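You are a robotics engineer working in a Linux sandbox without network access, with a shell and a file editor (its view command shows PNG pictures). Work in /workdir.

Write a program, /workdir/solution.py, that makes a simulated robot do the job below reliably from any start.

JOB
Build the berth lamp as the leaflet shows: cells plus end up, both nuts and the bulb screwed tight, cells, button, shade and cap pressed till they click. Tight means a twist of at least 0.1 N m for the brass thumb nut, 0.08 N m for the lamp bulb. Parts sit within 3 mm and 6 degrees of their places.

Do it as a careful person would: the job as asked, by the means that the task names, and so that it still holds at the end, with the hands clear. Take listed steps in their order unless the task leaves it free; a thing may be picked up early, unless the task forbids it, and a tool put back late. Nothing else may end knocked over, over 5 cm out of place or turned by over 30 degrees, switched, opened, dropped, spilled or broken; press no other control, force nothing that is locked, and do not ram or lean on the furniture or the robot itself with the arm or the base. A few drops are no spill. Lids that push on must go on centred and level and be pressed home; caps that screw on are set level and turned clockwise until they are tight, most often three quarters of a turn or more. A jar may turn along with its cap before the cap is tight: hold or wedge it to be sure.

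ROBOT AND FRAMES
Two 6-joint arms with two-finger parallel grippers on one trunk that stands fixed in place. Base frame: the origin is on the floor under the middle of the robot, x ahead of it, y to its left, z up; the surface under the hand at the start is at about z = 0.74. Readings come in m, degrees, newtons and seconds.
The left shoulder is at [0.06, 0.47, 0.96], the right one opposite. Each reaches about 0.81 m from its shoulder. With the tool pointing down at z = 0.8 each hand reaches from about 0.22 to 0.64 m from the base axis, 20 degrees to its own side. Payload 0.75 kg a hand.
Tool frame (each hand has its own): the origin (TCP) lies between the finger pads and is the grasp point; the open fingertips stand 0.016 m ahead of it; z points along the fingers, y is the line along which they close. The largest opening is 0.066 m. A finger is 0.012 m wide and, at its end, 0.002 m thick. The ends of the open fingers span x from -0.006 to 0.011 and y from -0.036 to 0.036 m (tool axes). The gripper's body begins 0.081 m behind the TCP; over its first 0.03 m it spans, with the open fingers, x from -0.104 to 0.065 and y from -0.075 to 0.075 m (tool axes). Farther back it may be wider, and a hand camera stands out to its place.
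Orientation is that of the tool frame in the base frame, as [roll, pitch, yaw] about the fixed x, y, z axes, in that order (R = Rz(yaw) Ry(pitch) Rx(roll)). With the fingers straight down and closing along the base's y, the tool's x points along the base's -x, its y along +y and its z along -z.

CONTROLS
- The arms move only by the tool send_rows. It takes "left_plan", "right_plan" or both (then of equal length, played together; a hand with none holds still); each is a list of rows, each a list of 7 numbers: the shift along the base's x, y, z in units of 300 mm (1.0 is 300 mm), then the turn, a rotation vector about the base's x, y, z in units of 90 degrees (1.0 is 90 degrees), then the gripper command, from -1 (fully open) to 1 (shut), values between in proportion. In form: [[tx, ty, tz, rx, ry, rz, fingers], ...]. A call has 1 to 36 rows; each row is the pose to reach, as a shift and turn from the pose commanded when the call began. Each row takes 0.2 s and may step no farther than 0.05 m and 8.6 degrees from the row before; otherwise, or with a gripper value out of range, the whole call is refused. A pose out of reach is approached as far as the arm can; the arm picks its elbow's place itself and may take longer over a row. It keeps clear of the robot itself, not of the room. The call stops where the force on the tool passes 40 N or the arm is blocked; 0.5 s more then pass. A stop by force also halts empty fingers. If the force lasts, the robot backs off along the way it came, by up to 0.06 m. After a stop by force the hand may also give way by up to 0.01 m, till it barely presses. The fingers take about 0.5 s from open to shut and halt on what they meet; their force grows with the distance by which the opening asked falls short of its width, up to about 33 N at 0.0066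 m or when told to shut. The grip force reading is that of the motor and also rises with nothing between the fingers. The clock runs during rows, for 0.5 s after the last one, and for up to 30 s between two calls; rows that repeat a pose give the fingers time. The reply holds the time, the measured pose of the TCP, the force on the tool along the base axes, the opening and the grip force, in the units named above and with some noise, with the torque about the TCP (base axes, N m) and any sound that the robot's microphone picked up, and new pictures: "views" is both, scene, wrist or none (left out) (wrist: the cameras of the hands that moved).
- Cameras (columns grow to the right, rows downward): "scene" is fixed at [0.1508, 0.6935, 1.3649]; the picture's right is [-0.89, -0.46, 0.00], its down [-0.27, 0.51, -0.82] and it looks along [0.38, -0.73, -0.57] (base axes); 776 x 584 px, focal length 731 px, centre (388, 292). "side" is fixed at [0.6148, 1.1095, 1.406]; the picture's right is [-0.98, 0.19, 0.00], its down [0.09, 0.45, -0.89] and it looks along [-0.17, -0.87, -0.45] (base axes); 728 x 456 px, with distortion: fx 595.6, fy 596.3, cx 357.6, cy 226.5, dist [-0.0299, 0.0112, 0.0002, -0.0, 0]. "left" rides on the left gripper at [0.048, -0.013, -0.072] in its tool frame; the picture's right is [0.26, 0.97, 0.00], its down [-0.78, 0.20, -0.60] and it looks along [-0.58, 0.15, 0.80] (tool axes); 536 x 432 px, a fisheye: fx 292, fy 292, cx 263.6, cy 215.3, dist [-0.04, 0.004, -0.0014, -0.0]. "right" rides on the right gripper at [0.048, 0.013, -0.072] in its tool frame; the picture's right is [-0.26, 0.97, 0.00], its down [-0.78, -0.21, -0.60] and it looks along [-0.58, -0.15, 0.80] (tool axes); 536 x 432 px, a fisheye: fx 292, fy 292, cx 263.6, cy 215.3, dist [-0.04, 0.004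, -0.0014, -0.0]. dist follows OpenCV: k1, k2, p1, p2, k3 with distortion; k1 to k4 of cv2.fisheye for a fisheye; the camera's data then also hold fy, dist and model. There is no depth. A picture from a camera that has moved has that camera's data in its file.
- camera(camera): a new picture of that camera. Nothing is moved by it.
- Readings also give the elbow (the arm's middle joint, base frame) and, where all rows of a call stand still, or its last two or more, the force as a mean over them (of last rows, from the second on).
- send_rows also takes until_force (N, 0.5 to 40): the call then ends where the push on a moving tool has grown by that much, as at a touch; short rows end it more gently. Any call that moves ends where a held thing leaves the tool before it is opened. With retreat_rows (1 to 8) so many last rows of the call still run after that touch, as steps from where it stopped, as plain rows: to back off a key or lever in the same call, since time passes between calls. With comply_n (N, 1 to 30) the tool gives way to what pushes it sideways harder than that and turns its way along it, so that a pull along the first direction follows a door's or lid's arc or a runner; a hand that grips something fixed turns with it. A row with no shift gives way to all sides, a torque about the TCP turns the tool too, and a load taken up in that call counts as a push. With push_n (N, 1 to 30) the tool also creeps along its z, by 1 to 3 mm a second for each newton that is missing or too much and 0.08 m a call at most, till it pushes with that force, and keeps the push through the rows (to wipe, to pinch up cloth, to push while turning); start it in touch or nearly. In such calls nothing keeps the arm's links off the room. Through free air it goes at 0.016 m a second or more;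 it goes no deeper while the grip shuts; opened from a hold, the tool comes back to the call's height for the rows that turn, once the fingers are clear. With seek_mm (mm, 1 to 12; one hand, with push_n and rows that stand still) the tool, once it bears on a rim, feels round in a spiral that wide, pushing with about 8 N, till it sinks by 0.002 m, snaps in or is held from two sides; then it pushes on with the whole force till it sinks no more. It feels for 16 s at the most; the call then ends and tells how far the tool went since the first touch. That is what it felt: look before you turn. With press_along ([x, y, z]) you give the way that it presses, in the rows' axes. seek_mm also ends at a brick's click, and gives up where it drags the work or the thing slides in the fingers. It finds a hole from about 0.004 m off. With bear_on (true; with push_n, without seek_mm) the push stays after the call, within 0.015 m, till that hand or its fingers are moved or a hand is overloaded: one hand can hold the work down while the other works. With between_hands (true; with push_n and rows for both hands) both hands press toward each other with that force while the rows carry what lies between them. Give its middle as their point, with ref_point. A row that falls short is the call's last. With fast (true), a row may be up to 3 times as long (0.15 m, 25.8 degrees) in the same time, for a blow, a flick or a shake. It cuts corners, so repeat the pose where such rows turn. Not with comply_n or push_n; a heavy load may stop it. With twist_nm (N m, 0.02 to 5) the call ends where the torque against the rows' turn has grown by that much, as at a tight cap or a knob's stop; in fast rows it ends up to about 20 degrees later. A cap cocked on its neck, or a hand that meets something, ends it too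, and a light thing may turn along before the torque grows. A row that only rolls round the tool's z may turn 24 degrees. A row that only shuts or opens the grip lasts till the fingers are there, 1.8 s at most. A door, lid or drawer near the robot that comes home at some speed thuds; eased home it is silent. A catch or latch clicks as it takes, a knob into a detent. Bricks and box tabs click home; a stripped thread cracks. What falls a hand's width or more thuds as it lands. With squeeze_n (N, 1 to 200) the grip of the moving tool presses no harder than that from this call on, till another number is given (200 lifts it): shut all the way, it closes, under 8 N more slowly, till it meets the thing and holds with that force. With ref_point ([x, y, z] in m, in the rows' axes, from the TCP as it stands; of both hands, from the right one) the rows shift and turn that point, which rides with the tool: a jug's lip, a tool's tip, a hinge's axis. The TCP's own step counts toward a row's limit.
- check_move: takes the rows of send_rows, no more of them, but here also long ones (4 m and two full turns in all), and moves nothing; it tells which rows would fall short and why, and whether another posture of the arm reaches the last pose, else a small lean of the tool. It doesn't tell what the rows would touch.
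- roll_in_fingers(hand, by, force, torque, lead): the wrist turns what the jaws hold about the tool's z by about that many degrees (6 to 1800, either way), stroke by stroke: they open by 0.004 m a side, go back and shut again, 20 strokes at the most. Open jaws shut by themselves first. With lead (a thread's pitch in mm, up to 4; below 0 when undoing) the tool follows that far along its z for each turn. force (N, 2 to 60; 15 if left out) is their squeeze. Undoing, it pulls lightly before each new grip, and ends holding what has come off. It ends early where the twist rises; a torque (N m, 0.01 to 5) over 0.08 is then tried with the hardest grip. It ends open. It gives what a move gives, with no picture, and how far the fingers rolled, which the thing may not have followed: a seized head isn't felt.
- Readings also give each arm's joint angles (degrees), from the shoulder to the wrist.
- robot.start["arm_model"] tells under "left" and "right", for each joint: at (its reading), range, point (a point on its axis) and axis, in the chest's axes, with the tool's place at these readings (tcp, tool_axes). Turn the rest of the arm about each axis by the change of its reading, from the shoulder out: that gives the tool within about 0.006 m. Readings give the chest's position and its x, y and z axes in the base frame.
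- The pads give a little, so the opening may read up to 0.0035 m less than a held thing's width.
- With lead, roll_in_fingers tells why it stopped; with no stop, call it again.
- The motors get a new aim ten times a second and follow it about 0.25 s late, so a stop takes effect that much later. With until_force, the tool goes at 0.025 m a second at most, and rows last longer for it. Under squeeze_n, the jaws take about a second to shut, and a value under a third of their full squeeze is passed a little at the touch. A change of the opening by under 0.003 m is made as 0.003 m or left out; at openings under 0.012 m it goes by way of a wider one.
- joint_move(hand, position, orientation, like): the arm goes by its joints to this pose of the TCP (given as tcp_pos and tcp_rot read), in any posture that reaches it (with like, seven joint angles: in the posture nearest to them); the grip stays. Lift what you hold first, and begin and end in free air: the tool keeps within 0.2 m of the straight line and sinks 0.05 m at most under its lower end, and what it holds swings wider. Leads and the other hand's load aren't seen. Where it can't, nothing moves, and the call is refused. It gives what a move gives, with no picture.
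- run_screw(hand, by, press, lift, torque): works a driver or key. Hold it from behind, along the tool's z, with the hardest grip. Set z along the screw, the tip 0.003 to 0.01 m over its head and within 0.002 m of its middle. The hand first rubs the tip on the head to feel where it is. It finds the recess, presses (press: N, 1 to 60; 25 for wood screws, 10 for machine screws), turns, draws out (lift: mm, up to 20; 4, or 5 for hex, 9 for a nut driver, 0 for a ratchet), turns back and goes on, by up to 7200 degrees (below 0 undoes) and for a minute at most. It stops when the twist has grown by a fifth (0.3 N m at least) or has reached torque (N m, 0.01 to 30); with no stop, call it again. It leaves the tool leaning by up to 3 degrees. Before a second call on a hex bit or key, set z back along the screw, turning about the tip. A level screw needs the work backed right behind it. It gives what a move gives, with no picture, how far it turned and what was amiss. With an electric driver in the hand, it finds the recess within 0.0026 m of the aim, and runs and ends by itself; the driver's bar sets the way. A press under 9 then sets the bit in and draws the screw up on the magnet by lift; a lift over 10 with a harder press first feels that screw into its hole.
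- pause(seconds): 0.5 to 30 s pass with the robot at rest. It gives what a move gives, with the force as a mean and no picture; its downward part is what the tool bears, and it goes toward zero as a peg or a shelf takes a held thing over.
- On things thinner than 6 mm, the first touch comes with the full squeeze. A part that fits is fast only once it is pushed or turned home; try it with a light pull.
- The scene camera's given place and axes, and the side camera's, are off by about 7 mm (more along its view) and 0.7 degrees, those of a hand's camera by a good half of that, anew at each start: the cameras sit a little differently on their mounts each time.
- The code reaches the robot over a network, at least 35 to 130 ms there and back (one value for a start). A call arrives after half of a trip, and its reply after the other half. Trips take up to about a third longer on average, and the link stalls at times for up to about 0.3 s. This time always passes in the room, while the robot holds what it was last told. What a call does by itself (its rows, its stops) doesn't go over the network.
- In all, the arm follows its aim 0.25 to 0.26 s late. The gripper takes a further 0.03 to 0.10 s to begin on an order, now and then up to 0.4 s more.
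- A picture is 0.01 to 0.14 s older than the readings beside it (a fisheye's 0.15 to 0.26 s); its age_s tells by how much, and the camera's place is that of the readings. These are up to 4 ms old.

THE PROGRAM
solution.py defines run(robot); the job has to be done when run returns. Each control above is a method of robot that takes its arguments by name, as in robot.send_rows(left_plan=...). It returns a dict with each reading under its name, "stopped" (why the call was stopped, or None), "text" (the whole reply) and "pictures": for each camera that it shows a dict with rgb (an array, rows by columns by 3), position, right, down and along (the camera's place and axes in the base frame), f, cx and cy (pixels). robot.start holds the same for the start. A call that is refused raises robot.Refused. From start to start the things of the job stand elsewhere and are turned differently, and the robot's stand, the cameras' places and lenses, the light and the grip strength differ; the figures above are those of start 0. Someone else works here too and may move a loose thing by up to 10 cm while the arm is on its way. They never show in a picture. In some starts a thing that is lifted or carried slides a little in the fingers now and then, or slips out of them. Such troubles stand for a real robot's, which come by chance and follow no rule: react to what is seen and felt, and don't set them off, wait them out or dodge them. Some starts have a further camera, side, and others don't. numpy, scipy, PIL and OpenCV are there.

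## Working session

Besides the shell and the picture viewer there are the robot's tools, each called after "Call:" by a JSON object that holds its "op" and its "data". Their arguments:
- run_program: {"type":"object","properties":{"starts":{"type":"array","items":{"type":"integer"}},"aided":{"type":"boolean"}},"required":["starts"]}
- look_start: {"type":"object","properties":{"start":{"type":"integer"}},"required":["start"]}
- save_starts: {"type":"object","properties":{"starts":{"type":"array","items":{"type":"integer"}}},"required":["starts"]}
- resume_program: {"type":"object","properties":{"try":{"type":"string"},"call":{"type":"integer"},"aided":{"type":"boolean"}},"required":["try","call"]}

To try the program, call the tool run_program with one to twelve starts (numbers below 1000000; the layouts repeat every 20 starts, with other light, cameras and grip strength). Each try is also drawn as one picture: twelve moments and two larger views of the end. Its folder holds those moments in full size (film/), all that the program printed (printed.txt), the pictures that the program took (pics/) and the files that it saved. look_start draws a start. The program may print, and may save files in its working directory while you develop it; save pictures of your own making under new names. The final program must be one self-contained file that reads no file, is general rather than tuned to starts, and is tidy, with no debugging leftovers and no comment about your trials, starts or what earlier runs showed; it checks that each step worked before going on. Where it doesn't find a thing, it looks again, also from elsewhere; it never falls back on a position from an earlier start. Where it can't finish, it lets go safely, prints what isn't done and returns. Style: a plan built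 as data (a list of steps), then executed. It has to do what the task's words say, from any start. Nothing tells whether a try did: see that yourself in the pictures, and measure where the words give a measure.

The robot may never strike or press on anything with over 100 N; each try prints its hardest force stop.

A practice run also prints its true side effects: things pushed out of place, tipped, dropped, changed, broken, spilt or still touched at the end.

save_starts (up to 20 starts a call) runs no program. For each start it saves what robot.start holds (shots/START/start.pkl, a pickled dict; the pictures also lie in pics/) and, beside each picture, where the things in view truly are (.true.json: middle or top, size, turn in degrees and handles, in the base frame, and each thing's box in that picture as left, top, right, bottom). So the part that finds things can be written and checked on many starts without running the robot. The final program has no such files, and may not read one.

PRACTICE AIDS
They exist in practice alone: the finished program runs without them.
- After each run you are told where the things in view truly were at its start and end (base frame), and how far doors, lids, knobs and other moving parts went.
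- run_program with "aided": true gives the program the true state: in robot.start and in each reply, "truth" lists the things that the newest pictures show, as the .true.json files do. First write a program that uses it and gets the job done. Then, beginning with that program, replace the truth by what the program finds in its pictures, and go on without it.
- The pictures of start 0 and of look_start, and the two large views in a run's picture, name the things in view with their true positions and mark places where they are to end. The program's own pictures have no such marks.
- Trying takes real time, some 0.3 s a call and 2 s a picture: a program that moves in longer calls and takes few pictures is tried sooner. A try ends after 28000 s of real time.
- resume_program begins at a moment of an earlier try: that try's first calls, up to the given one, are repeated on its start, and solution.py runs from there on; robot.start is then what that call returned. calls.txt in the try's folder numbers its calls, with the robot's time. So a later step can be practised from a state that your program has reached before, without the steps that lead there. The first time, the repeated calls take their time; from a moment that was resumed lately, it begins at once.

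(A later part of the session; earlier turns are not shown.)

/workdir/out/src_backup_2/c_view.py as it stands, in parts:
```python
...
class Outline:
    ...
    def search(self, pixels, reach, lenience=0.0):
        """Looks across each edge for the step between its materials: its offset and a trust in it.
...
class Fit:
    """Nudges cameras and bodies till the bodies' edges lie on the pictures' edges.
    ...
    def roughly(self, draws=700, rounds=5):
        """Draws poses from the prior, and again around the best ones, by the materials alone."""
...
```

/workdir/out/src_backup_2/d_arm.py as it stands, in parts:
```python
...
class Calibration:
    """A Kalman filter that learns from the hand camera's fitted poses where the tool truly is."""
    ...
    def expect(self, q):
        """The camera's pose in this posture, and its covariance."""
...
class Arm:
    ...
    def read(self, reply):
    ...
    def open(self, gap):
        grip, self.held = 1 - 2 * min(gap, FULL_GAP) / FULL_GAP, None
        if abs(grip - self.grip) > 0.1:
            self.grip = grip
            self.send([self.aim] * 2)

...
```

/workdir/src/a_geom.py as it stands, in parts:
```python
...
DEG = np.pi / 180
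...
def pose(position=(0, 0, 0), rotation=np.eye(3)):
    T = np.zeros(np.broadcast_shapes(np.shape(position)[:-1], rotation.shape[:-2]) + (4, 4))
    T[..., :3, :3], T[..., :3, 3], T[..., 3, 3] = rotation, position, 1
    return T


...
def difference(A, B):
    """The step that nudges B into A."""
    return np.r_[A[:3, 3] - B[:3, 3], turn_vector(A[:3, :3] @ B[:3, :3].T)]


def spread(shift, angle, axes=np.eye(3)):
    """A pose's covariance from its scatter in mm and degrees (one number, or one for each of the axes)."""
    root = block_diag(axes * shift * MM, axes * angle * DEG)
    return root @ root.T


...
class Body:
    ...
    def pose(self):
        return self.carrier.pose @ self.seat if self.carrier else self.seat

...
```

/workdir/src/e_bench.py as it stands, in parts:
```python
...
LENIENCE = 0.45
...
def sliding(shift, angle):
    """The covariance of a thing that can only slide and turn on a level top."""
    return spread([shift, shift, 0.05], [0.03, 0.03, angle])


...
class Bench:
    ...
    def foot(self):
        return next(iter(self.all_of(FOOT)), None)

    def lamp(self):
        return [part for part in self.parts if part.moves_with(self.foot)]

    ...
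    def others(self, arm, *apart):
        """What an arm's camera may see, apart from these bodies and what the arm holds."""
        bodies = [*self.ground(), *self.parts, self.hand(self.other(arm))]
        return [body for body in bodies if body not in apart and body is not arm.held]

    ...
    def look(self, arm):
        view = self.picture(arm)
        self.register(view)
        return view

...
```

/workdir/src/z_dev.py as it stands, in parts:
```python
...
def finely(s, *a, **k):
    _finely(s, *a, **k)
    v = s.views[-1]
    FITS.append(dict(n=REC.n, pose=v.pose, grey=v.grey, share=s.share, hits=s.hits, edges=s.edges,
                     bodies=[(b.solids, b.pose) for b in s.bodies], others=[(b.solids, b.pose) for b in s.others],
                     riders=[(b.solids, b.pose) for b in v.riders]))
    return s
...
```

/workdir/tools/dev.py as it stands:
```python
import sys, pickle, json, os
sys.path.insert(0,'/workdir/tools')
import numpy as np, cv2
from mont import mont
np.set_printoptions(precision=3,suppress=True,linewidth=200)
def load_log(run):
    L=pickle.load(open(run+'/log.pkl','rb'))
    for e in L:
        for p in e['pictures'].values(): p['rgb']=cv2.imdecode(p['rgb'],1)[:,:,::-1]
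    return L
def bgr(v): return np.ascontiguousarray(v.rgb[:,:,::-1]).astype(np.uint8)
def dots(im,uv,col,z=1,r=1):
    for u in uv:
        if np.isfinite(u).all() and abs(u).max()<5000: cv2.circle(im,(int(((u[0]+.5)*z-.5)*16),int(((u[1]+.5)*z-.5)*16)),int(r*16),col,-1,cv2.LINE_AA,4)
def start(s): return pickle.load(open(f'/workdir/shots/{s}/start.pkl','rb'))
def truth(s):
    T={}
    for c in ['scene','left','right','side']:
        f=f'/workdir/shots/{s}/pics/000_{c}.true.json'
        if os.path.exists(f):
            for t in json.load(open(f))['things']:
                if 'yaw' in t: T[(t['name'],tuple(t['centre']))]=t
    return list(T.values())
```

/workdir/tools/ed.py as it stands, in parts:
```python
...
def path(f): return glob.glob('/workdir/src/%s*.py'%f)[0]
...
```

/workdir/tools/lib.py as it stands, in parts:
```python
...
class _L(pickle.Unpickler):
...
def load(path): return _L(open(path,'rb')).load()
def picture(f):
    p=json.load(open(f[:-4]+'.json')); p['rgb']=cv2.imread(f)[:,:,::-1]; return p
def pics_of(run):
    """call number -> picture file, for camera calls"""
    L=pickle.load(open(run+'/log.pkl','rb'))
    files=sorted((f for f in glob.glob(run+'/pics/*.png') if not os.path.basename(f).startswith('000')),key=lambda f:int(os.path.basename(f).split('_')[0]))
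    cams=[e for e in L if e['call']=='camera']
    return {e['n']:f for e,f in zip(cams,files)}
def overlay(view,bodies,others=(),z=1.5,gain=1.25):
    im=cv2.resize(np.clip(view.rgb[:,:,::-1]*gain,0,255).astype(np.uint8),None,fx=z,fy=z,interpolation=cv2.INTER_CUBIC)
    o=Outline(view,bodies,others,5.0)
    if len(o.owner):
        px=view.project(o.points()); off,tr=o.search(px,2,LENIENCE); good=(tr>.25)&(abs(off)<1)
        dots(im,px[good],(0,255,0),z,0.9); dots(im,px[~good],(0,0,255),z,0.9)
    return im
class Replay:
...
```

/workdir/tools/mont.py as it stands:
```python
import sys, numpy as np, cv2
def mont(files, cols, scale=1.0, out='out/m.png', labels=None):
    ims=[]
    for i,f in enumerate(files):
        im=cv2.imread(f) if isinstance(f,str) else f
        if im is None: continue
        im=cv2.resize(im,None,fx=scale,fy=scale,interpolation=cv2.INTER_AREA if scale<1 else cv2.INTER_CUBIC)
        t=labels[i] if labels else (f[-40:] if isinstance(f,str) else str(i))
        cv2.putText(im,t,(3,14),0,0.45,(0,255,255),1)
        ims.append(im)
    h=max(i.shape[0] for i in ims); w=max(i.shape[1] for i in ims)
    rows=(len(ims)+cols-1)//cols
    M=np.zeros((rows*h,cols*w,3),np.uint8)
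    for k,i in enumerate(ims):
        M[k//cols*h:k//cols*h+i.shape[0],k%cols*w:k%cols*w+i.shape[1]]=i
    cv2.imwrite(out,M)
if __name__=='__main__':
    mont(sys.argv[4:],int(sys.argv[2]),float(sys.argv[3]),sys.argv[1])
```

```bash
cd /workdir; cat src/c_view.py
```

```text
# ---------------------------------------------------------------- pictures

def colour_features(rgb):
    """Red and blue against green, and brightness against the board's grey, all as logarithms."""
    logs = np.log(np.maximum(rgb, 0) + 0.06)
    return np.stack([logs[..., 0] - logs[..., 1], logs[..., 2] - logs[..., 1], logs.max(-1)], -1)


def palette_table():
    """How well each of 64 by 64 by 64 white-balanced colours suits each material, and then its absence (0 to 1)."""
    levels = (np.arange(64, dtype=np.float32) / 44) ** 2
    features = colour_features(np.stack(np.meshgrid(levels, levels, levels, indexing='ij'), -1).reshape(-1, 3))
    odds = np.zeros((ANY + 1, len(features)), np.float32)
    for colour, middle, scatter in PALETTE:
        away = (((features - np.float32(middle)) / np.float32(scatter)) ** 2).sum(1)
        np.maximum(odds[colour], 1 / (1 + (away / 7) ** 3), out=odds[colour])
    odds[ANY] = 1
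    return np.vstack([odds, 1 - odds])


ODDS, ALL_BUT = palette_table(), ANY + 1


class View:
    """One picture with its lens and the camera's pose."""

    def __init__(self, picture, grey=None):
        self.rgb = np.asarray(picture['rgb'], np.float32)
        self.size = np.array(self.rgb.shape[1::-1])
        self.focal = np.array([picture['f'], picture.get('fy', picture['f'])])
        self.middle = np.array([picture['cx'], picture['cy']])
        self.fisheye = picture.get('model') == 'fisheye'
        self.bend = np.asarray(picture.get('dist', [0, 0]), float)[:4 if self.fisheye else 2]
        axes = np.array([picture['right'], picture['down'], picture['along']]).T
        self.pose = pose(picture['position'], Rotation.from_matrix(axes).as_matrix())
        self.riders = []
        self.balance(np.array([1, 1.03, 1]) * (135 if self.fisheye else 112) if grey is None else grey)

    def balance(self, grey):
        self.grey = np.asarray(grey, np.float32)
        self.image = cv2.GaussianBlur(self.rgb, (0, 0), 0.6) / self.grey
        levels = np.minimum(np.sqrt(self.image) * 44 + 0.5, 63).astype(np.int32)
        self.codes = levels[..., 0] << 12 | levels[..., 1] << 6 | levels[..., 2]

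    def grid(self, pitch):
        pixels = np.mgrid[pitch // 2:self.size[0]:pitch, pitch // 2:self.size[1]:pitch].reshape(2, -1).T
        return pixels[self.shows(pixels)]

    def rebalance(self, bodies):
        """Sets the white balance by where the board's top and the table should show."""
        pixels = self.grid(14)
        colours = self.cast(bodies, pixels)[1]
        greys = self.rgb[pixels[:, 1], pixels[:, 0]] / np.where((colours == MAT)[:, None], MAT_TO_GREY, 1) + 1
        away = np.abs(colour_features(greys / self.grey) * [1, 1, 0.25]).max(1)
        usable = np.isin(colours, (GREY, MAT)) & (away < 0.15)
        if usable.sum() > 20:
            greys = greys[usable]
            self.balance(np.median(greys / greys[:, 1:2], 0) * np.median(greys[:, 1]))

    @property
    def eye(self):
        return self.pose[:3, 3]

    def stretch(self, r):
        return 1 + sum(k * r ** (2 * i + 2) for i, k in enumerate(self.bend))

    def project(self, points):
        local = apply(inverse(self.pose), points)
        off = np.hypot(local[..., 0], local[..., 1]) + 1e-12
        angle = np.minimum(np.arctan2(off, local[..., 2]), 1.4 if self.fisheye else 1.0)
        r = angle if self.fisheye else np.tan(angle)
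        return local[..., :2] * (r * self.stretch(r) / off)[..., None] * self.focal + self.middle

    def rays(self, pixels):
        flat = (np.asarray(pixels, float) - self.middle) / self.focal
        r = seen = np.linalg.norm(flat, axis=-1, keepdims=True) + 1e-12
        for _ in range(6):
            r = seen / self.stretch(r)
        angle = r if self.fisheye else np.arctan(r)
        return np.concatenate([flat / seen * np.sin(angle), np.cos(angle)], -1) @ self.pose[:3, :3].T

    def on_level(self, pixels, z):
        """Where the rays of these pixels pass the height z."""
        rays = self.rays(pixels)
        return self.eye + rays * ((z - self.eye[2]) / np.minimum(rays[..., 2:], -1e-3))

    def shows(self, pixels, margin=3):
        inside = ((pixels >= margin) & (pixels <= self.size - 1 - margin)).all(-1)
        if self.fisheye:
            inside &= np.linalg.norm(pixels - self.middle, axis=-1) < 1.05 * self.focal[0] - margin
        return inside

    def suits(self, pixels, colours):
        """How well the picture suits these materials at these pixels."""
        x, y = (np.clip(np.rint(pixels[..., k]), 0, self.size[k] - 1).astype(int) for k in (0, 1))
        return ODDS[colours, self.codes[y, x]]

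    def cast(self, bodies, pixels):
        riders = [Body(rider.solids, self.pose @ rider.pose) for rider in self.riders]
        return cast(list(bodies) + riders, self.eye, self.rays(pixels))


class Outline:
    """The edges of some bodies that a view should show, and the materials on their two sides."""

    SIDE = 1.3

    def __init__(self, view, bodies, others=(), spacing=6.0):
        self.view, self.bodies = view, bodies
        found = []
        for number, body in enumerate(bodies):
            eye = apply(inverse(body.pose), view.eye)
            nearest = max(min(norm(s.centre - eye) for s in body.solids), 0.05)
            p, t, keep, solid = solid_edges(body.solids, eye, max(spacing * nearest / view.focal[0], 1.2 * MM))
            found.append((apply(body.pose, p[keep]), t[keep] @ body.pose[:3, :3].T, np.full(keep.sum(), number),
                          solid[keep]))
        points, tangents, owner, solid = (np.concatenate(column) for column in zip(*found))
        pixels = view.project(points)
        along = view.project(points + 1e-4 * tangents) - pixels
        keep = view.shows(pixels, 4)
        points, pixels, owner, solid = points[keep], pixels[keep], owner[keep], solid[keep]
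        normals = unit(along[keep]) @ np.array([[0, 1], [-1, 0]])
        distance = np.linalg.norm(points - view.eye, axis=1)
        sides = np.concatenate([pixels - self.SIDE * normals, pixels + self.SIDE * normals])
        depth, colour, upward, met, which = (a.reshape(2, -1) for a in view.cast([*bodies, *others], sides))
        behind = depth > distance - 1.5 * MM - 4 * distance / view.focal[0]
        own = (which == solid) & (met == owner)
        seen = own.any(0) & (own | behind).all(0) & behind.any(0) & ~((colour == ANY) & (met >= 0)).any(0)
        colour = np.where(met < 0, ALL_BUT + colour[::-1], colour)
        rise = np.where(colour[0] == colour[1], np.round(upward[1] - upward[0]), 0)
        keep = seen & ((colour[0] != colour[1]) | (rise != 0))
        self.owner, self.normals = owner[keep], normals[keep]
        self.colours, self.rise = colour[:, keep], np.sign(rise[keep])
        self.local = points[keep]
        for number, body in enumerate(bodies):
            self.local[self.owner == number] = apply(inverse(body.pose), self.local[self.owner == number])

    def keep(self, index):
        self.owner, self.normals, self.rise = self.owner[index], self.normals[index], self.rise[index]
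        self.local, self.colours = self.local[index], self.colours[:, index]

    def points(self):
        poses = np.array([body.pose for body in self.bodies])[self.owner]
        return np.einsum('nij,nj->ni', poses[:, :3, :3], self.local) + poses[:, :3, 3]

    def linearise(self, movers):
        """The edge pixels, and how they move (x, y by 6 numbers a mover) as the movers are nudged."""
        points = self.points()
        pixels = self.view.project(points)
        slope = np.stack([self.view.project(points + 1e-5 * axis) - pixels for axis in np.eye(3)], -1) / 1e-5
        rates = np.zeros((len(points), 2, 6 * len(movers)))
        for k, mover in enumerate(movers):
            share = -np.ones(len(points)) if mover is self.view else np.array(
                [body.moves_with(mover) for body in self.bodies], float)[self.owner]
            lever = (points - mover.pose[:3, 3])[:, None]
            rates[:, :, 6 * k:6 * k + 6] = share[:, None, None] * np.concatenate([slope, np.cross(lever, slope)], -1)
        return pixels, rates

    def agreement(self, pixels, side):
        """How well the materials beside these pixels suit the edges."""
        before = self.view.suits(pixels - side * self.normals, self.colours[0])
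        return before * self.view.suits(pixels + side * self.normals, self.colours[1])

    def search(self, pixels, reach, lenience=0.0):
        """Looks across each edge for the step between its materials: its offset and a trust in it.

        A step between other colours gets the share lenience of the trust.
        """
        steps = np.arange(-reach - 2, reach + 2.01, 0.5)
        line = (pixels + steps[:, None, None] * self.normals).astype(np.float32)
        rgb = cv2.remap(self.view.image, line[..., 0], line[..., 1], cv2.INTER_LINEAR, borderMode=cv2.BORDER_REPLICATE)
        change = rgb[5:-3] - rgb[3:-5]
        slope = np.linalg.norm(change, axis=-1)
        contrast = slope / (0.15 + rgb[4:-4].max(-1))
        suits = self.view.suits(line[:-8], self.colours[0]) * self.view.suits(line[8:], self.colours[1])
        suits = np.maximum(suits, lenience) * (change.sum(-1) * self.rise >= 0)
        peak = (slope >= np.roll(slope, 1, 0)) & (slope >= np.roll(slope, -1, 0))
        peak[[0, -1]] = False
        trust = peak * suits * contrast ** 2 / (contrast ** 2 + 0.06 ** 2)
        best = (trust * np.sqrt(contrast) / (1 + (steps[4:-4, None] / reach) ** 2)).argmax(0)
        best, column = np.clip(best, 1, len(slope) - 2), np.arange(len(pixels))
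        a, b, c = (slope[best + k, column] for k in (-1, 0, 1))
        fine = np.clip(0.5 * (a - c) / np.minimum(a - 2 * b + c, -1e-6), -0.5, 0.5)
        return steps[4:-4][best] + 0.5 * fine, trust[best, column]


class Fit:
    """Nudges cameras and bodies till the bodies' edges lie on the pictures' edges.

    free maps each view or body that may move to the covariance of its pose.
    """

    EDGE_NOISE = 1.2

    def __init__(self, views, bodies, free, others=(), spacing=6.0):
        self.views, self.bodies, self.others, self.spacing = views, bodies, others, spacing
        self.movers = list(free)
        self.first = [mover.pose.copy() for mover in self.movers]
        self.prior = np.zeros((6 * len(free),) * 2)
        for k, covariance in enumerate(free.values()):
            self.prior[6 * k:6 * k + 6, 6 * k:6 * k + 6] = covariance + 1e-12 * np.eye(6)
        self.evidence = np.zeros_like(self.prior)
        self.hits, self.edges = np.zeros(len(bodies)), np.zeros(len(bodies))

    def outlines(self):
        outlines = [Outline(view, self.bodies, self.others, self.spacing) for view in self.views]
        return [outline for outline in outlines if len(outline.owner)]

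    def offset(self):
        return np.concatenate([difference(m.pose, T) for m, T in zip(self.movers, self.first)])

    def nudge(self, step):
        for k, mover in enumerate(self.movers):
            mover.pose = nudged(mover.pose, step[6 * k:6 * k + 6])

    def move_to(self, poses):
        for mover, T in zip(self.movers, poses):
            mover.pose = T

    def undo(self):
        self.move_to(self.first)

    def roughly(self, draws=700, rounds=5):
        """Draws poses from the prior, and again around the best ones, by the materials alone."""
        random = np.random.default_rng(1)
        samples = []
        for outline in self.outlines():
            outline.keep(random.permutation(np.flatnonzero(outline.rise == 0))[:250])
            samples.append((outline, *outline.linearise(self.movers)))
        if not sum(len(pixels) for _, pixels, _ in samples):
            return self
        root = np.linalg.cholesky(self.prior)
        elite = np.zeros((1, len(root)))
        for k in range(rounds):
            width = 1.2 * 0.5 ** k
            trials = elite[random.integers(len(elite), size=draws)] + width * random.normal(size=(draws, len(root)))
            trials = np.vstack([elite, trials])
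            score = -0.3 * (trials ** 2).sum(1)
            for outline, pixels, rates in samples:
                moved = pixels + np.einsum('nij,mj->mni', rates @ root, trials, optimize=True)
                score += sum(outline.agreement(moved, side).sum(1) for side in (2, 2 + 8 * width / 1.2))
            elite = trials[np.argsort(-score)[:12]]
        self.nudge(root @ elite[0])
        return self

    def finely(self, reaches=(8, 5, 3, 2), lenience=0.0):
        for k, reach in enumerate(reaches):
            if k % 2 == 0 or k == len(reaches) - 1:
                outlines = self.outlines()
            found = []
            for outline in outlines:
                pixels, rates = outline.linearise(self.movers)
                found.append((np.einsum('ni,nij->nj', outline.normals, rates),
                              *outline.search(pixels, reach, lenience), outline.owner))
            if not found:
                return self
            rows, offsets, trust, owner = map(np.concatenate, zip(*found))
            step, information = np.zeros(len(self.prior)), np.linalg.inv(self.prior)
            for scale in np.geomspace(reach, max(0.22 * reach, 0.5), 6):
                weight = trust / (1 + ((offsets - rows @ step) / scale) ** 2) ** 2
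                self.evidence = (rows.T * weight) @ rows / self.EDGE_NOISE ** 2
                pull = (rows.T * weight) @ offsets / self.EDGE_NOISE ** 2 - information @ self.offset()
                step = np.linalg.solve(self.evidence + information, pull)
            self.nudge(step)
        good = (trust > 0.25) & (np.abs(offsets - rows @ step) < 1.0)
        self.hits = np.bincount(owner, good, len(self.bodies))
        self.edges = np.bincount(owner, minlength=len(self.bodies))
        return self

    @property
    def share(self):
        """The share of the edges that the pictures confirm."""
        return self.hits.sum() / max(self.edges.sum(), 10)

    def covariance(self, mover):
        k = 6 * self.movers.index(mover)
        return np.linalg.inv(self.evidence + np.linalg.inv(self.prior))[k:k + 6, k:k + 6]
```

```bash
cd /workdir; export OPENBLAS_NUM_THREADS=1; cat > tools/mounts.py <<'E'
exec(open('/workdir/tools/lib.py').read())
for run in sorted(glob.glob('runs/02[5-9]_start*')+glob.glob('runs/03*_start*')):
    if not os.path.exists(run+'/fits.pkl') or os.path.getsize(run+'/fits.pkl')==0: continue
    try: F=load(run+'/fits.pkl')
    except Exception as e: print(run,e); continue
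    S=sorted(glob.glob(run+'/state_*.pkl'),key=lambda f:int(f.split('_')[-1][:-4]))
    if not S: continue
    b=load(S[-1])
    print(run,[(f['n'],round(f['share'],2),int(f['hits'].sum())) for f in F[:7] if f['n']<13 and f['n']>2], [ (a.calibration.state[18:24]/U).round(1).tolist() for a in b.arms])
E
python tools/mounts.py
```

```text
runs/025_start14 [(7, np.float64(0.81), 133), (9, np.float64(0.8), 157), (11, np.float64(0.88), 135)] [[-0.3, 0.4, 0.2, 0.2, -0.1, 0.2], [-0.2, -0.3, -0.2, -0.1, -0.0, -0.1]]
runs/025_start16 [(7, np.float64(0.82), 151), (9, np.float64(0.83), 165), (11, np.float64(0.92), 170)] [[-0.3, 0.3, 0.1, 0.1, 0.0, 0.1], [-0.1, -0.1, -0.1, -0.1, -0.1, -0.1]]
runs/025_start17 [(7, np.float64(0.78), 141), (9, np.float64(0.8), 156), (11, np.float64(0.87), 133)] [[-0.1, 0.4, -0.1, 0.2, -0.0, 0.2], [-0.0, 0.0, 0.3, -0.1, -0.2, -0.1]]
runs/025_start18 [(7, np.float64(0.84), 137), (9, np.float64(0.74), 155), (11, np.float64(0.94), 157)] [[-0.5, -0.1, 0.2, -0.0, -0.0, -0.1], [-0.2, -0.1, -0.3, 0.0, 0.1, -0.0]]
runs/025_start19 [(7, np.float64(0.9), 142), (9, np.float64(0.85), 158), (11, np.float64(0.79), 98)] [[-0.1, -0.1, 0.0, -0.0, -0.1, -0.0], [-0.1, 0.1, -0.1, 0.0, 0.0, 0.0]]
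runs/027_start45 [(7, np.float64(0.88), 138), (9, np.float64(0.85), 179), (11, np.float64(0.91), 159)] [[-0.2, 0.1, 0.1, 0.1, -0.1, 0.1], [-0.1, 0.0, 0.2, 0.0, -0.1, 0.0]]
runs/027_start48 [(7, np.float64(0.84), 137), (9, np.float64(0.7), 136), (11, np.float64(0.92), 157)] [[-0.4, 0.2, -0.1, 0.0, -0.0, 0.0], [-0.1, -0.2, -0.2, -0.1, -0.1, -0.1]]
runs/027_start50 [(7, np.float64(0.71), 114), (9, np.float64(0.62), 131), (11, np.float64(0.92), 167)] [[-0.4, 0.1, -0.0, 0.1, 0.1, 0.0], [-0.5, 0.3, -0.2, 0.0, 0.1, 0.1]]
runs/027_start52 [(7, np.float64(0.8), 135), (9, np.float64(0.8), 167), (11, np.float64(0.87), 109)] [[-0.6, 0.2, 0.1, 0.1, 0.0, 0.1], [-0.3, -0.2, -0.1, -0.0, 0.0, -0.0]]
runs/027_start55 [(7, np.float64(0.85), 146), (9, np.float64(0.8), 158), (11, np.float64(0.87), 158)] [[-0.5, 0.0, 0.1, 0.0, -0.0, -0.0], [-0.2, 0.2, 0.0, 0.0, -0.2, 0.0]]
runs/027_start59 [(7, np.float64(0.87), 146), (9, np.float64(0.76), 141), (11, np.float64(0.91), 164)] [[-0.3, -0.3, -0.1, -0.1, -0.0, -0.1], [-0.1, 0.0, -0.0, 0.0, -0.0, -0.0]]
runs/028_start61 [(7, np.float64(0.82), 147), (9, np.float64(0.84), 172), (11, np.float64(0.9), 158)] [[-0.3, -0.0, -0.1, -0.0, 0.0, -0.0], [-0.4, -0.0, -0.2, -0.1, 0.1, -0.0]]
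runs/028_start62 [(7, np.float64(0.82), 144), (9, np.float64(0.83), 167), (11, np.float64(0.84), 144)] [[-0.2, 0.1, -0.4, 0.1, 0.0, 0.0], [-0.3, 0.3, -0.0, 0.1, -0.1, 0.1]]
runs/028_start63 [(7, np.float64(0.78), 140), (9, np.float64(0.76), 142), (11, np.float64(0.9), 157)] [[-0.4, 0.4, -0.1, 0.2, 0.0, 0.1], [-0.2, 0.4, 0.1, 0.1, -0.1, 0.1]]
runs/028_start66 [(7, np.float64(0.81), 133), (9, np.float64(0.72), 152), (11, np.float64(0.88), 144)] [[-0.5, 0.5, -0.1, 0.2, 0.0, 0.1], [-0.3, 0.2, -0.1, -0.0, 0.0, 0.0]]
runs/028_start71 [(7, np.float64(0.73), 131), (9, np.float64(0.83), 181), (11, np.float64(0.91), 167)] [[-0.1, 0.0, 0.4, -0.0, -0.3, 0.0], [-0.0, 0.2, 0.1, 0.0, -0.2, 0.0]]
runs/028_start75 [(7, np.float64(0.86), 145), (9, np.float64(0.8), 149), (11, np.float64(0.87), 148)] [[-0.2, 0.4, 0.1, 0.1, -0.2, 0.1], [-0.3, 0.1, -0.1, -0.1, 0.1, -0.0]]
runs/028_start76 [(7, np.float64(0.78), 143), (9, np.float64(0.78), 171), (11, np.float64(0.92), 157)] [[-0.2, 0.0, 0.1, 0.0, -0.0, 0.0], [-0.1, -0.1, -0.2, -0.1, 0.0, -0.1]]
runs/028_start79 [(7, np.float64(0.87), 144), (9, np.float64(0.82), 177), (11, np.float64(0.92), 158)] [[-0.2, -0.2, -0.0, -0.1, -0.1, -0.0], [0.2, 0.2, 0.4, -0.0, -0.3, -0.0]]
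runs/030_start60 [(7, np.float64(0.8), 138), (9, np.float64(0.68), 142), (11, np.float64(0.88), 141)] [[-1.2, 0.5, -0.4, 0.2, 0.2, 0.1], [0.2, -0.4, -0.2, -0.2, -0.1, -0.2]]
runs/030_start64 [(7, np.float64(0.8), 132), (9, np.float64(0.78), 150), (11, np.float64(0.88), 142)] [[-0.2, -0.2, 0.0, -0.1, -0.1, -0.1], [-0.2, 0.0, -0.1, 0.0, 0.0, 0.0]]
runs/030_start67 [(7, np.float64(0.79), 145), (9, np.float64(0.85), 167), (11, np.float64(0.92), 155)] [[-0.5, 0.3, -0.1, 0.1, 0.1, 0.1], [-0.1, 0.1, 0.2, 0.1, -0.1, 0.0]]
runs/030_start69 [(7, np.float64(0.9), 131), (9, np.float64(0.79), 170), (11, np.float64(0.89), 137)] [[-0.4, 0.2, -0.0, 0.0, 0.0, 0.0], [-0.1, -0.2, -0.2, -0.1, -0.0, -0.1]]
runs/030_start73 [(7, np.float64(0.74), 134), (9, np.float64(0.8), 177), (11, np.float64(0.91), 154)] [[-0.3, 0.0, -0.0, 0.0, -0.1, 0.0], [-0.1, -0.3, -0.6, -0.2, 0.1, -0.2]]
runs/030_start74 [(7, np.float64(0.75), 135), (9, np.float64(0.74), 136), (11, np.float64(0.92), 165)] [[-0.2, 0.2, -0.2, 0.1, 0.1, 0.1], [-0.1, 0.1, 0.1, 0.0, -0.1, 0.0]]
runs/030_start77 [(7, np.float64(0.86), 124), (9, np.float64(0.82), 170), (11, np.float64(0.9), 147)] [[-0.2, 0.4, -0.2, 0.1, -0.0, 0.1], [0.1, -0.0, 0.2, -0.1, -0.1, -0.1]]
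runs/030_start78 [(7, np.float64(0.8), 148), (9, np.float64(0.72), 141), (11, np.float64(0.86), 130)] [[-0.3, 0.4, -0.0, 0.2, 0.1, 0.1], [-0.1, -0.1, -0.2, -0.1, -0.0, -0.1]]
runs/030_start83 [(7, np.float64(0.76), 139), (9, np.float64(0.65), 136), (11, np.float64(0.85), 142)] [[-0.3, 0.2, -0.1, 0.1, 0.1, 0.1], [0.0, -0.0, -0.1, -0.0, -0.1, -0.0]]
runs/030_start88 [(7, np.float64(0.8), 130), (9, np.float64(0.7), 142), (11, np.float64(0.88), 158)] [[-0.1, 0.5, -0.4, 0.2, -0.1, 0.2], [-0.1, 0.1, -0.1, 0.0, -0.1, -0.0]]
runs/030_start90 [(7, np.float64(0.64), 117), (9, np.float64(0.55), 119), (11, np.float64(0.82), 102)] [[-0.4, 0.1, 0.3, 0.0, -0.0, -0.0], [-0.1, 0.1, -0.0, 0.0, -0.0, 0.0]]
runs/030_start95 [(7, np.float64(0.79), 143), (9, np.float64(0.76), 155), (11, np.float64(0.87), 139)] [[-0.3, 0.2, 0.1, 0.0, -0.2, 0.0], [-0.0, 0.1, 0.2, -0.0, -0.2, -0.0]]
```

```bash
cd /workdir; export OPENBLAS_NUM_THREADS=1; cat > /tmp/o.py <<'E'
exec(open('/workdir/tools/lib.py').read())
run='runs/030_start60'
F=load(run+'/fits.pkl'); P=pics_of(run)
import io
LK=load(run+'/looks.pkl')
ims=[]
for n in (15,21,29,41,105,134):
    b=_L(io.BytesIO(LK[n][0])).load(); arm=b.arms[LK[n][1]=='right']
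    R=Replay(run); R.n=n; b.robot=R
    v=b.look(arm)
    print(n,(arm.calibration.state.reshape(5,6)[0]/DEG).round(1),(arm.calibration.state.reshape(5,6)[1]/DEG).round(2),(arm.calibration.state.reshape(5,6)[2:]/U).round(1).tolist())
    ims.append(overlay(v,[b.board,*b.lamp()],b.others(arm,b.board,*b.lamp()),z=1.2))
cv2.imwrite('out/o60.png',np.vstack([np.hstack(ims[:3]),np.hstack(ims[3:])]))
for n in (456,1498,2877):
    b=load(run+'/state_%d.pkl'%n)
    for arm in b.arms: print(n,arm.side,(arm.calibration.state.reshape(5,6)[0]/DEG).round(1),(arm.calibration.state.reshape(5,6)[1]/DEG).round(2),(arm.calibration.state.reshape(5,6)[2:]/U).round(1).tolist())
E
python /tmp/o.py
```

```text
15 [-0.7  0.1 -0.   5.9  3.6  0.4] [ 0.    0.01 -0.    0.05 -0.04  0.  ] [[37.9, 12.3, 5.4, -0.0, 0.2, -0.5], [-0.0, 0.1, -0.1, 0.0, 0.0, 0.0], [0.0, 0.0, 0.0, -0.0, 0.0, 0.0]]
21 [-1.2  0.7  0.5  4.6  0.6 -1. ] [ 0.    0.01  0.04 -0.18 -0.32  0.  ] [[33.3, 11.4, 11.2, -0.1, 0.6, 1.4], [-0.1, 0.5, -0.3, 0.2, 0.2, 0.2], [-0.1, 0.0, 0.1, -0.1, -0.0, 0.1]]
29 [-1.   0.6  0.5  4.2  0.5 -0.5] [ 0.   -0.01  0.07 -0.34 -0.78  0.  ] [[30.8, 9.7, 11.4, -0.3, 0.9, 1.2], [-0.3, 0.5, -0.4, 0.2, 0.3, 0.2], [-0.1, -0.1, 0.2, -0.0, -0.0, -0.0]]
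41 [-0.9  0.7  0.4  3.6  0.7  0.3] [ 0.    0.06 -0.06 -0.14 -1.05  0.  ] [[26.1, 8.3, 15.2, -0.7, 1.1, 0.9], [-0.3, 0.8, -0.4, 0.4, 0.3, 0.3], [-0.2, -0.2, 0.7, -0.0, -0.1, -0.0]]
105 [-1.   1.   1.1  3.1  0.7  0.2] [ 0.   -0.02 -0.26  1.14 -0.69  0.  ] [[22.1, 7.3, 11.1, -0.8, 1.4, 0.8], [-0.2, 0.6, -0.6, 0.2, 0.3, 0.1], [-0.8, 0.4, -1.1, 0.1, 0.1, 0.0]]
134 [-1.   1.1  0.4  2.9  1.   0.4] [ 0.   -0.08 -0.15  1.59  0.53  0.  ] [[18.4, 8.1, 5.5, -0.6, 1.8, 0.8], [-0.4, 0.6, -0.6, 0.1, 0.2, 0.1], [-0.9, 0.1, 0.2, -0.0, 0.1, 0.0]]
456 left [-0.7  1.3 -0.3  2.7  1.1  0.4] [ 0.   -0.08 -0.21  1.45  0.93  0.  ] [[16.7, 14.4, 1.7, -0.3, 2.2, 1.3], [-1.0, 0.5, -0.5, 0.1, 0.2, 0.1], [-0.2, -0.1, -0.9, -0.0, 0.0, 0.0]]
456 right [ 0.4 -0.1 -0.2 -1.6 -0.5  1. ] [ 0.    0.03 -0.09  0.03  0.13  0.  ] [[1.7, 14.7, -1.8, 0.2, -0.1, 0.8], [0.1, -0.1, -0.2, -0.1, 0.1, -0.1], [0.4, 0.1, -0.2, 0.1, -0.1, -0.0]]
1498 left [-1.   1.  -0.3  2.8  1.   0.4] [ 0.   -0.05 -0.21  1.3   0.88  0.  ] [[13.4, 12.5, 0.9, -0.2, 2.1, 0.9], [-1.2, 0.3, -0.7, 0.2, 0.3, 0.1], [-0.7, -0.3, -0.6, -0.1, 0.0, 0.1]]
1498 right [ 0.4 -0.1 -0.2 -1.6 -0.5  1. ] [ 0.    0.03 -0.09  0.03  0.13  0.  ] [[1.7, 14.7, -1.8, 0.2, -0.1, 0.8], [0.1, -0.1, -0.2, -0.1, 0.1, -0.1], [0.4, 0.1, -0.2, 0.1, -0.1, -0.0]]
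2877 left [-1.1  1.  -0.3  2.9  0.6  0.5] [ 0.   -0.05 -0.14  1.36  0.57  0.  ] [[13.0, 12.4, 0.8, -0.0, 2.1, 0.8], [-1.2, 0.5, -0.4, 0.2, 0.2, 0.1], [-0.9, 0.3, -0.5, 0.1, 0.1, -0.0]]
2877 right [ 0.2 -0.4 -0.1 -1.6 -0.8  1.2] [ 0.    0.03 -0.01 -0.02  0.13  0.  ] [[-0.0, 16.0, -1.7, -0.0, 0.2, 1.4], [0.2, -0.4, -0.2, -0.2, -0.1, -0.2], [0.2, 0.1, 0.4, -0.0, 0.0, 0.1]]
```

View /workdir/out/o60.png

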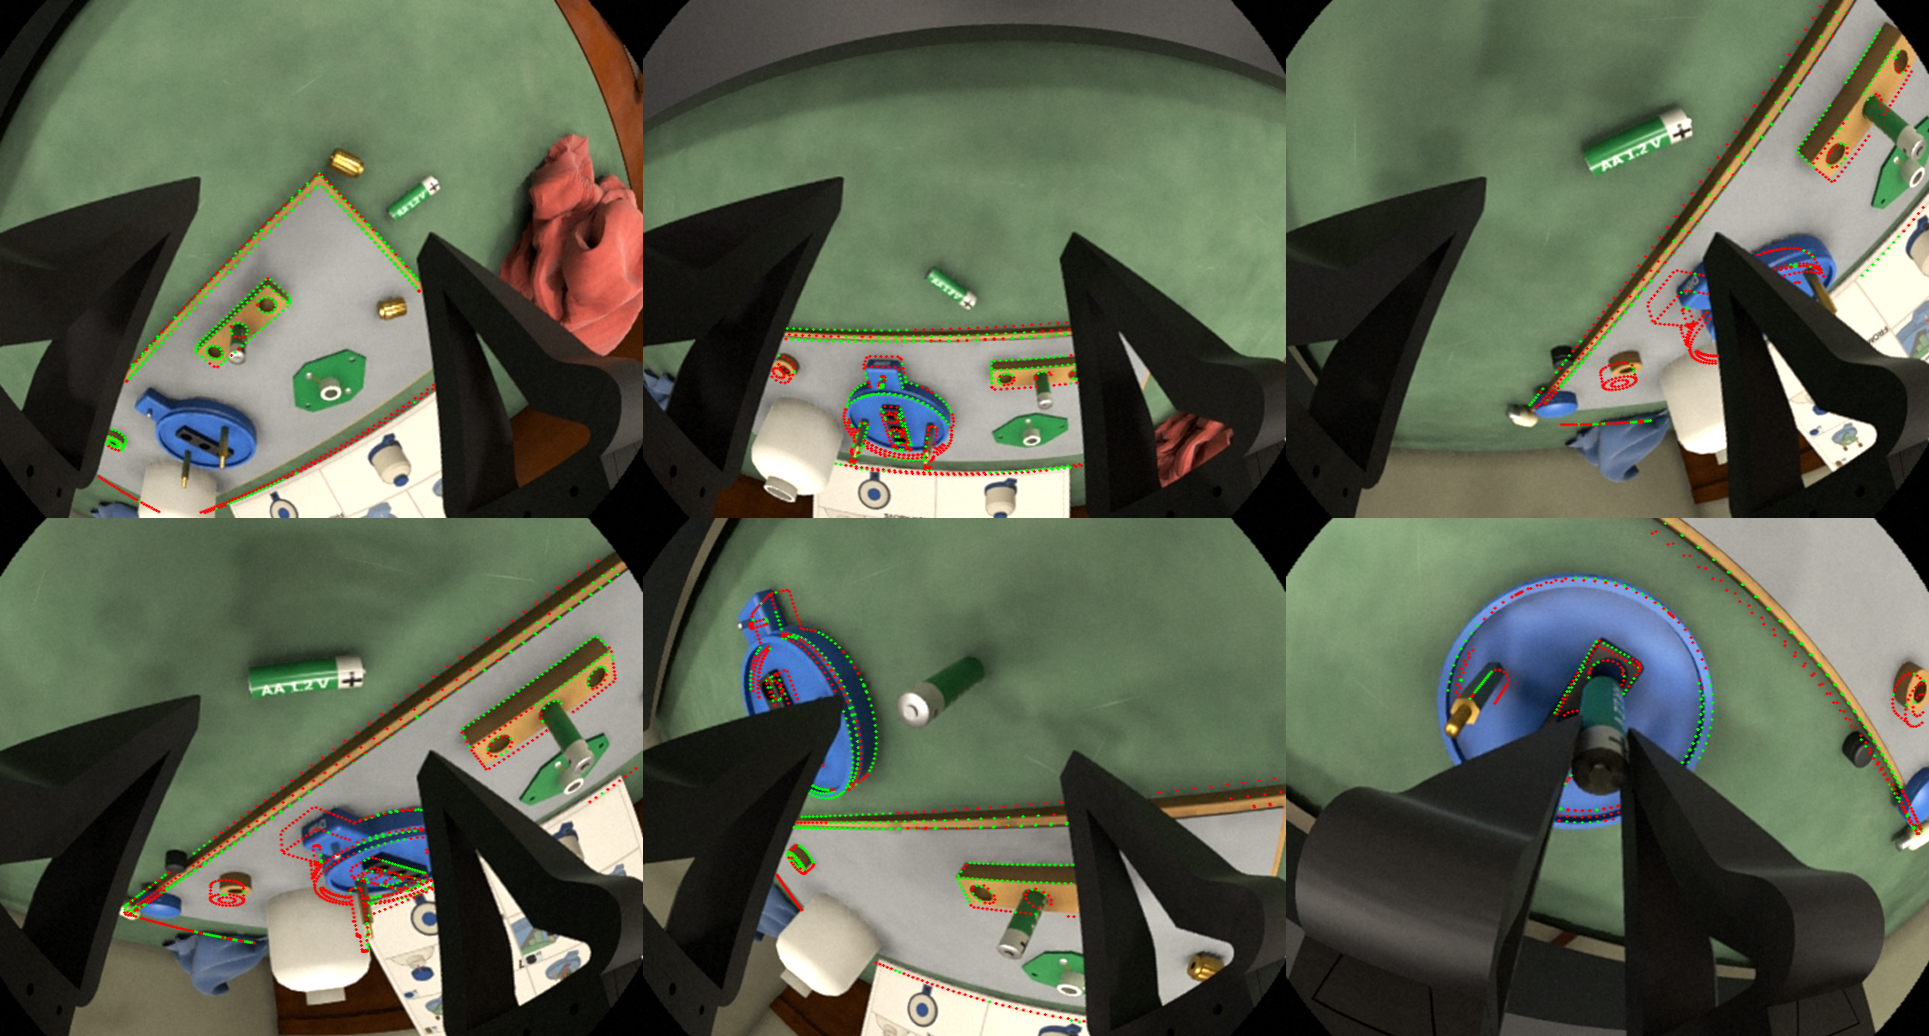

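```bash
cd /workdir; export OPENBLAS_NUM_THREADS=1; cat > /tmp/o.py <<'E'
exec(open('/workdir/tools/lib.py').read())
run='runs/030_start60'
import io,time
LK=load(run+'/looks.pkl')
for n in (15,21,29,41,105,134):
    b=_L(io.BytesIO(LK[n][0])).load(); arm=b.arms[LK[n][1]=='right']
    R=Replay(run); R.n=n; b.robot=R
    v=b.picture(arm); p0=v.pose.copy(); f0=b.foot.pose.copy() if b.foot else None
    C=Calibration(arm.chain,arm.calibration.first_mount,spread(0.1,0.01)); wide=C.expect(arm.q)[1]
    for name,doubt,draws,twice in (('as is',v.doubt,700,0),('2000',v.doubt,2000,0),('twice',v.doubt,700,1),('wide.1',v.doubt+0.1*wide,700,0),('wide.25',v.doubt+0.25*wide,700,0),('wide.25 2000',v.doubt+0.25*wide,2000,0),('wide.25 twice',v.doubt+0.25*wide,700,1),('wide1',v.doubt+wide,2000,1)):
        v.pose=p0.copy(); t=time.time()
        if b.foot: b.foot.pose=f0.copy()
        free={v:doubt,**({b.foot:b.foot_doubt+sliding(3,3)} if b.foot else {})}; bodies=[b.board,*b.lamp()]
        fit=Fit([v],bodies,free,b.others(arm,*bodies)).roughly(draws)
        if twice: fit.roughly(draws)
        fit.finely(lenience=LENIENCE)
        print(n,name,'%.2f'%fit.share,int(fit.hits.sum()),difference(v.pose,p0)/U,'%.1fs'%(time.time()-t))
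E
python /tmp/o.py
```

```text
15 as is 0.78 398 [ 2.25  9.56 -1.95 -2.33  0.58  3.14] 0.1s
15 2000 0.78 399 [ 2.2   9.53 -1.95 -2.33  0.57  3.15] 0.1s
15 twice 0.78 400 [ 2.28  9.56 -2.01 -2.34  0.58  3.15] 0.1s
15 wide.1 0.79 402 [ 2.26  9.58 -2.   -2.34  0.58  3.15] 0.1s
15 wide.25 0.78 399 [ 2.26  9.55 -2.03 -2.33  0.58  3.15] 0.1s
15 wide.25 2000 0.78 400 [ 2.25  9.54 -1.94 -2.33  0.58  3.15] 0.2s
15 wide.25 twice 0.78 399 [ 2.27  9.59 -1.98 -2.34  0.58  3.15] 0.1s
15 wide1 0.78 399 [ 2.26  9.63 -2.02 -2.34  0.58  3.14] 0.3s
21 as is 0.46 309 [ 2.6  -8.23 -3.4  -1.37 -1.43  1.25] 0.1s
21 2000 0.44 299 [ 2.38 -8.23 -3.43 -1.38 -1.47  1.26] 0.2s
21 twice 0.46 307 [ 2.4  -8.23 -3.42 -1.37 -1.46  1.25] 0.2s
21 wide.1 0.62 421 [-5.66 -5.5   6.62 -2.11 -1.39  1.41] 0.1s
21 wide.25 0.63 432 [-7.06 -7.3   7.87 -1.94 -1.41  1.66] 0.1s
21 wide.25 2000 0.64 437 [-7.22 -7.04  8.13 -1.98 -1.41  1.65] 0.2s
21 wide.25 twice 0.63 431 [-6.99 -7.48  7.86 -1.91 -1.41  1.67] 0.2s
21 wide1 0.85 549 [-25.72 -10.15  -8.53  -1.7   -5.5    1.94] 0.3s
29 as is 0.27 154 [-8.13 -0.5  -2.71 -1.14  0.27 -0.24] 0.1s
29 2000 0.33 178 [-10.32  -2.54  -0.83  -1.47   0.21  -0.45] 0.2s
29 twice 0.38 203 [-12.86  -4.62   1.07  -1.95   0.08  -0.83] 0.2s
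29 wide.1 0.64 359 [-23.92  -7.82   6.83  -2.04  -0.73  -0.36] 0.1s
29 wide.25 0.75 414 [-27.3   -6.43  -1.25  -2.31  -3.18  -0.69] 0.1s
29 wide.25 2000 0.74 414 [-27.43  -6.51  -1.17  -2.3   -3.18  -0.67] 0.2s
29 wide.25 twice 0.75 414 [-27.53  -6.54  -0.98  -2.28  -3.16  -0.66] 0.2s
29 wide1 0.75 417 [-27.36  -6.4   -1.97  -2.32  -3.34  -0.7 ] 0.4s
41 as is 0.29 260 [-1.92 -0.21  0.13 -0.13  0.03 -0.29] 0.1s
41 2000 0.27 246 [-1.89 -0.18  0.16 -0.12  0.02 -0.31] 0.2s
41 twice 0.27 241 [-3.68  0.03 -1.49 -0.49  0.2  -0.23] 0.2s
41 wide.1 0.72 621 [-26.3   -4.3   -0.87  -1.81  -2.63   0.41] 0.1s
41 wide.25 0.72 624 [-28.33  -1.25  -0.93  -1.67  -3.04   0.59] 0.1s
41 wide.25 2000 0.72 623 [-28.35  -1.26  -0.99  -1.67  -3.06   0.59] 0.2s
41 wide.25 twice 0.72 622 [-28.37  -1.1   -0.93  -1.67  -3.04   0.59] 0.2s
41 wide1 0.77 668 [-27.1   -5.12  -3.78  -1.68  -3.46   0.61] 0.4s
105 as is 0.51 358 [-3.14  1.38 -3.79  0.4   0.02 -0.07] 0.1s
105 2000 0.50 352 [-3.16  1.39 -3.78  0.4   0.02 -0.07] 0.2s
105 twice 0.50 351 [-3.18  1.32 -3.78  0.4   0.02 -0.07] 0.2s
105 wide.1 0.83 574 [-16.27   2.68  -8.47   0.92  -3.86   0.83] 0.1s
105 wide.25 0.83 573 [-16.73   2.61  -8.32   0.97  -3.9    0.91] 0.1s
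105 wide.25 2000 0.82 564 [-16.72   2.58  -8.34   0.96  -3.9    0.91] 0.3s
105 wide.25 twice 0.83 574 [-16.71   2.65  -8.34   0.96  -3.9    0.9 ] 0.2s
105 wide1 0.82 564 [-16.89   2.64  -8.27   0.99  -3.92   0.92] 0.4s
134 as is 0.43 212 [-1.26  0.04 -0.44  0.01  0.08 -0.04] 0.1s
134 2000 0.42 201 [-1.22  0.01 -1.33  0.11  0.07 -0.03] 0.2s
134 twice 0.46 227 [-1.16 -0.01 -1.19  0.1   0.08 -0.04] 0.2s
134 wide.1 0.70 332 [-9.28 -6.61 -4.9  -0.81 -0.91 -0.03] 0.1s
134 wide.25 0.66 315 [-9.93  0.12  1.37 -0.83 -0.62 -0.02] 0.1s
134 wide.25 2000 0.85 412 [-14.03  -1.97  -3.19  -0.91  -2.53  -0.07] 0.2s
134 wide.25 twice 0.86 417 [-13.9   -1.87  -3.25  -0.95  -2.49  -0.07] 0.2s
134 wide1 0.68 325 [-11.63   0.75   2.32  -0.63  -1.15   0.  ] 0.4s
```

```bash
cd /workdir; export OPENBLAS_NUM_THREADS=1; python - <<'E'
import glob,re,numpy as np
for run in sorted(glob.glob('runs/02[78]_start*')+glob.glob('runs/030_start*')):
    rows={'left':[],'right':[]}
    for l in open(run+'/detail.txt'):
        m=re.search(r'look (\w+) share ([\d.]+) board (\d+)/(\d+) lamp (\d+)/(\d+)',l)
        if m: rows[m[1]].append((float(m[2]),int(m[4])+int(m[6])))
    out=[]
    for s in rows:
        a=np.array(rows[s]); big=a[a[:,1]>200,0]
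        out.append('%s first %s  n %3d  p5 %.2f med %.2f <.6: %d'%(s[0],a[:3,0],len(big),np.percentile(big,5),np.median(big),(big<.6).sum()))
    print(run[5:],' | '.join(out))
E
```

```text
027_start45 l first [0.82 0.79 0.83]  n  67  p5 0.65 med 0.78 <.6: 1 | r first [0.79 0.83 0.8 ]  n  27  p5 0.71 med 0.80 <.6: 0
027_start48 l first [0.77 0.79 0.84]  n  71  p5 0.74 med 0.84 <.6: 0 | r first [0.73 0.81 0.79]  n  33  p5 0.58 med 0.79 <.6: 2
027_start50 l first [0.81 0.78 0.75]  n  71  p5 0.68 med 0.79 <.6: 1 | r first [0.8  0.82 0.86]  n  43  p5 0.74 med 0.84 <.6: 0
027_start52 l first [0.73 0.78 0.78]  n  72  p5 0.67 med 0.80 <.6: 2 | r first [0.78 0.83 0.81]  n  33  p5 0.72 med 0.85 <.6: 0
027_start55 l first [0.8  0.69 0.68]  n  65  p5 0.60 med 0.80 <.6: 4 | r first [0.76 0.73 0.81]  n  53  p5 0.50 med 0.79 <.6: 5
027_start59 l first [0.83 0.84 0.87]  n  72  p5 0.69 med 0.85 <.6: 0 | r first [0.75 0.88 0.9 ]  n   6  p5 0.75 med 0.84 <.6: 0
028_start61 l first [0.84 0.8  0.88]  n  83  p5 0.67 med 0.79 <.6: 1 | r first [0.83 0.82 0.92]  n  29  p5 0.74 med 0.83 <.6: 0
028_start62 l first [0.77 0.75 0.85]  n  76  p5 0.68 med 0.80 <.6: 1 | r first [0.67 0.79 0.84]  n  33  p5 0.67 med 0.83 <.6: 1
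028_start63 l first [0.8  0.85 0.82]  n  73  p5 0.67 med 0.82 <.6: 0 | r first [0.8  0.87 0.84]  n  47  p5 0.56 med 0.73 <.6: 16
028_start66 l first [0.79 0.83 0.82]  n  62  p5 0.70 med 0.83 <.6: 0 | r first [0.76 0.79 0.79]  n  34  p5 0.70 med 0.76 <.6: 0
028_start71 l first [0.81 0.83 0.79]  n  70  p5 0.58 med 0.81 <.6: 5 | r first [0.74 0.8  0.81]  n  29  p5 0.68 med 0.77 <.6: 1
028_start75 l first [0.84 0.8  0.82]  n  60  p5 0.65 med 0.81 <.6: 1 | r first [0.81 0.85 0.85]  n  53  p5 0.67 med 0.79 <.6: 1
028_start76 l first [0.7  0.82 0.86]  n  73  p5 0.69 med 0.81 <.6: 1 | r first [0.81 0.83 0.88]  n  33  p5 0.67 med 0.81 <.6: 0
028_start79 l first [0.83 0.83 0.88]  n  70  p5 0.69 med 0.81 <.6: 0 | r first [0.74 0.83 0.84]  n  39  p5 0.77 med 0.85 <.6: 0
030_start60 l first [0.67 0.46 0.32]  n 238  p5 0.36 med 0.55 <.6: 183 | r first [0.68 0.67 0.73]  n  67  p5 0.51 med 0.73 <.6: 4
030_start64 l first [0.78 0.84 0.82]  n  86  p5 0.65 med 0.80 <.6: 1 | r first [0.84 0.82 0.7 ]  n  36  p5 0.68 med 0.75 <.6: 0
030_start67 l first [0.84 0.79 0.83]  n  66  p5 0.69 med 0.82 <.6: 2 | r first [0.85 0.81 0.72]  n  32  p5 0.72 med 0.81 <.6: 0
030_start69 l first [0.88 0.84 0.85]  n  72  p5 0.68 med 0.81 <.6: 1 | r first [0.83 0.83 0.8 ]  n  33  p5 0.68 med 0.80 <.6: 0
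030_start73 l first [0.87 0.82 0.85]  n  63  p5 0.68 med 0.83 <.6: 2 | r first [0.84 0.81 0.77]  n  36  p5 0.64 med 0.79 <.6: 0
030_start74 l first [0.75 0.79 0.82]  n  72  p5 0.60 med 0.78 <.6: 4 | r first [0.8  0.83 0.61]  n  25  p5 0.71 med 0.83 <.6: 0
030_start77 l first [0.8  0.85 0.87]  n  72  p5 0.72 med 0.82 <.6: 0 | r first [0.76 0.78 0.85]  n  30  p5 0.73 med 0.80 <.6: 0
030_start78 l first [0.81 0.82 0.81]  n  76  p5 0.65 med 0.81 <.6: 1 | r first [0.76 0.8  0.78]  n  57  p5 0.48 med 0.63 <.6: 25
030_start83 l first [0.82 0.76 0.83]  n  65  p5 0.64 med 0.79 <.6: 2 | r first [0.84 0.82 0.83]  n  27  p5 0.80 med 0.91 <.6: 0
030_start88 l first [0.79 0.77 0.84]  n  78  p5 0.66 med 0.78 <.6: 0 | r first [0.79 0.82 0.77]  n  32  p5 0.62 med 0.79 <.6: 2
030_start90 l first [0.86 0.83 0.82]  n  64  p5 0.70 med 0.83 <.6: 0 | r first [0.77 0.79 0.85]  n  36  p5 0.71 med 0.82 <.6: 0
030_start95 l first [0.81 0.81 0.83]  n  56  p5 0.62 med 0.79 <.6: 1 | r first [0.78 0.82 0.79]  n  45  p5 0.59 med 0.79 <.6: 3
```

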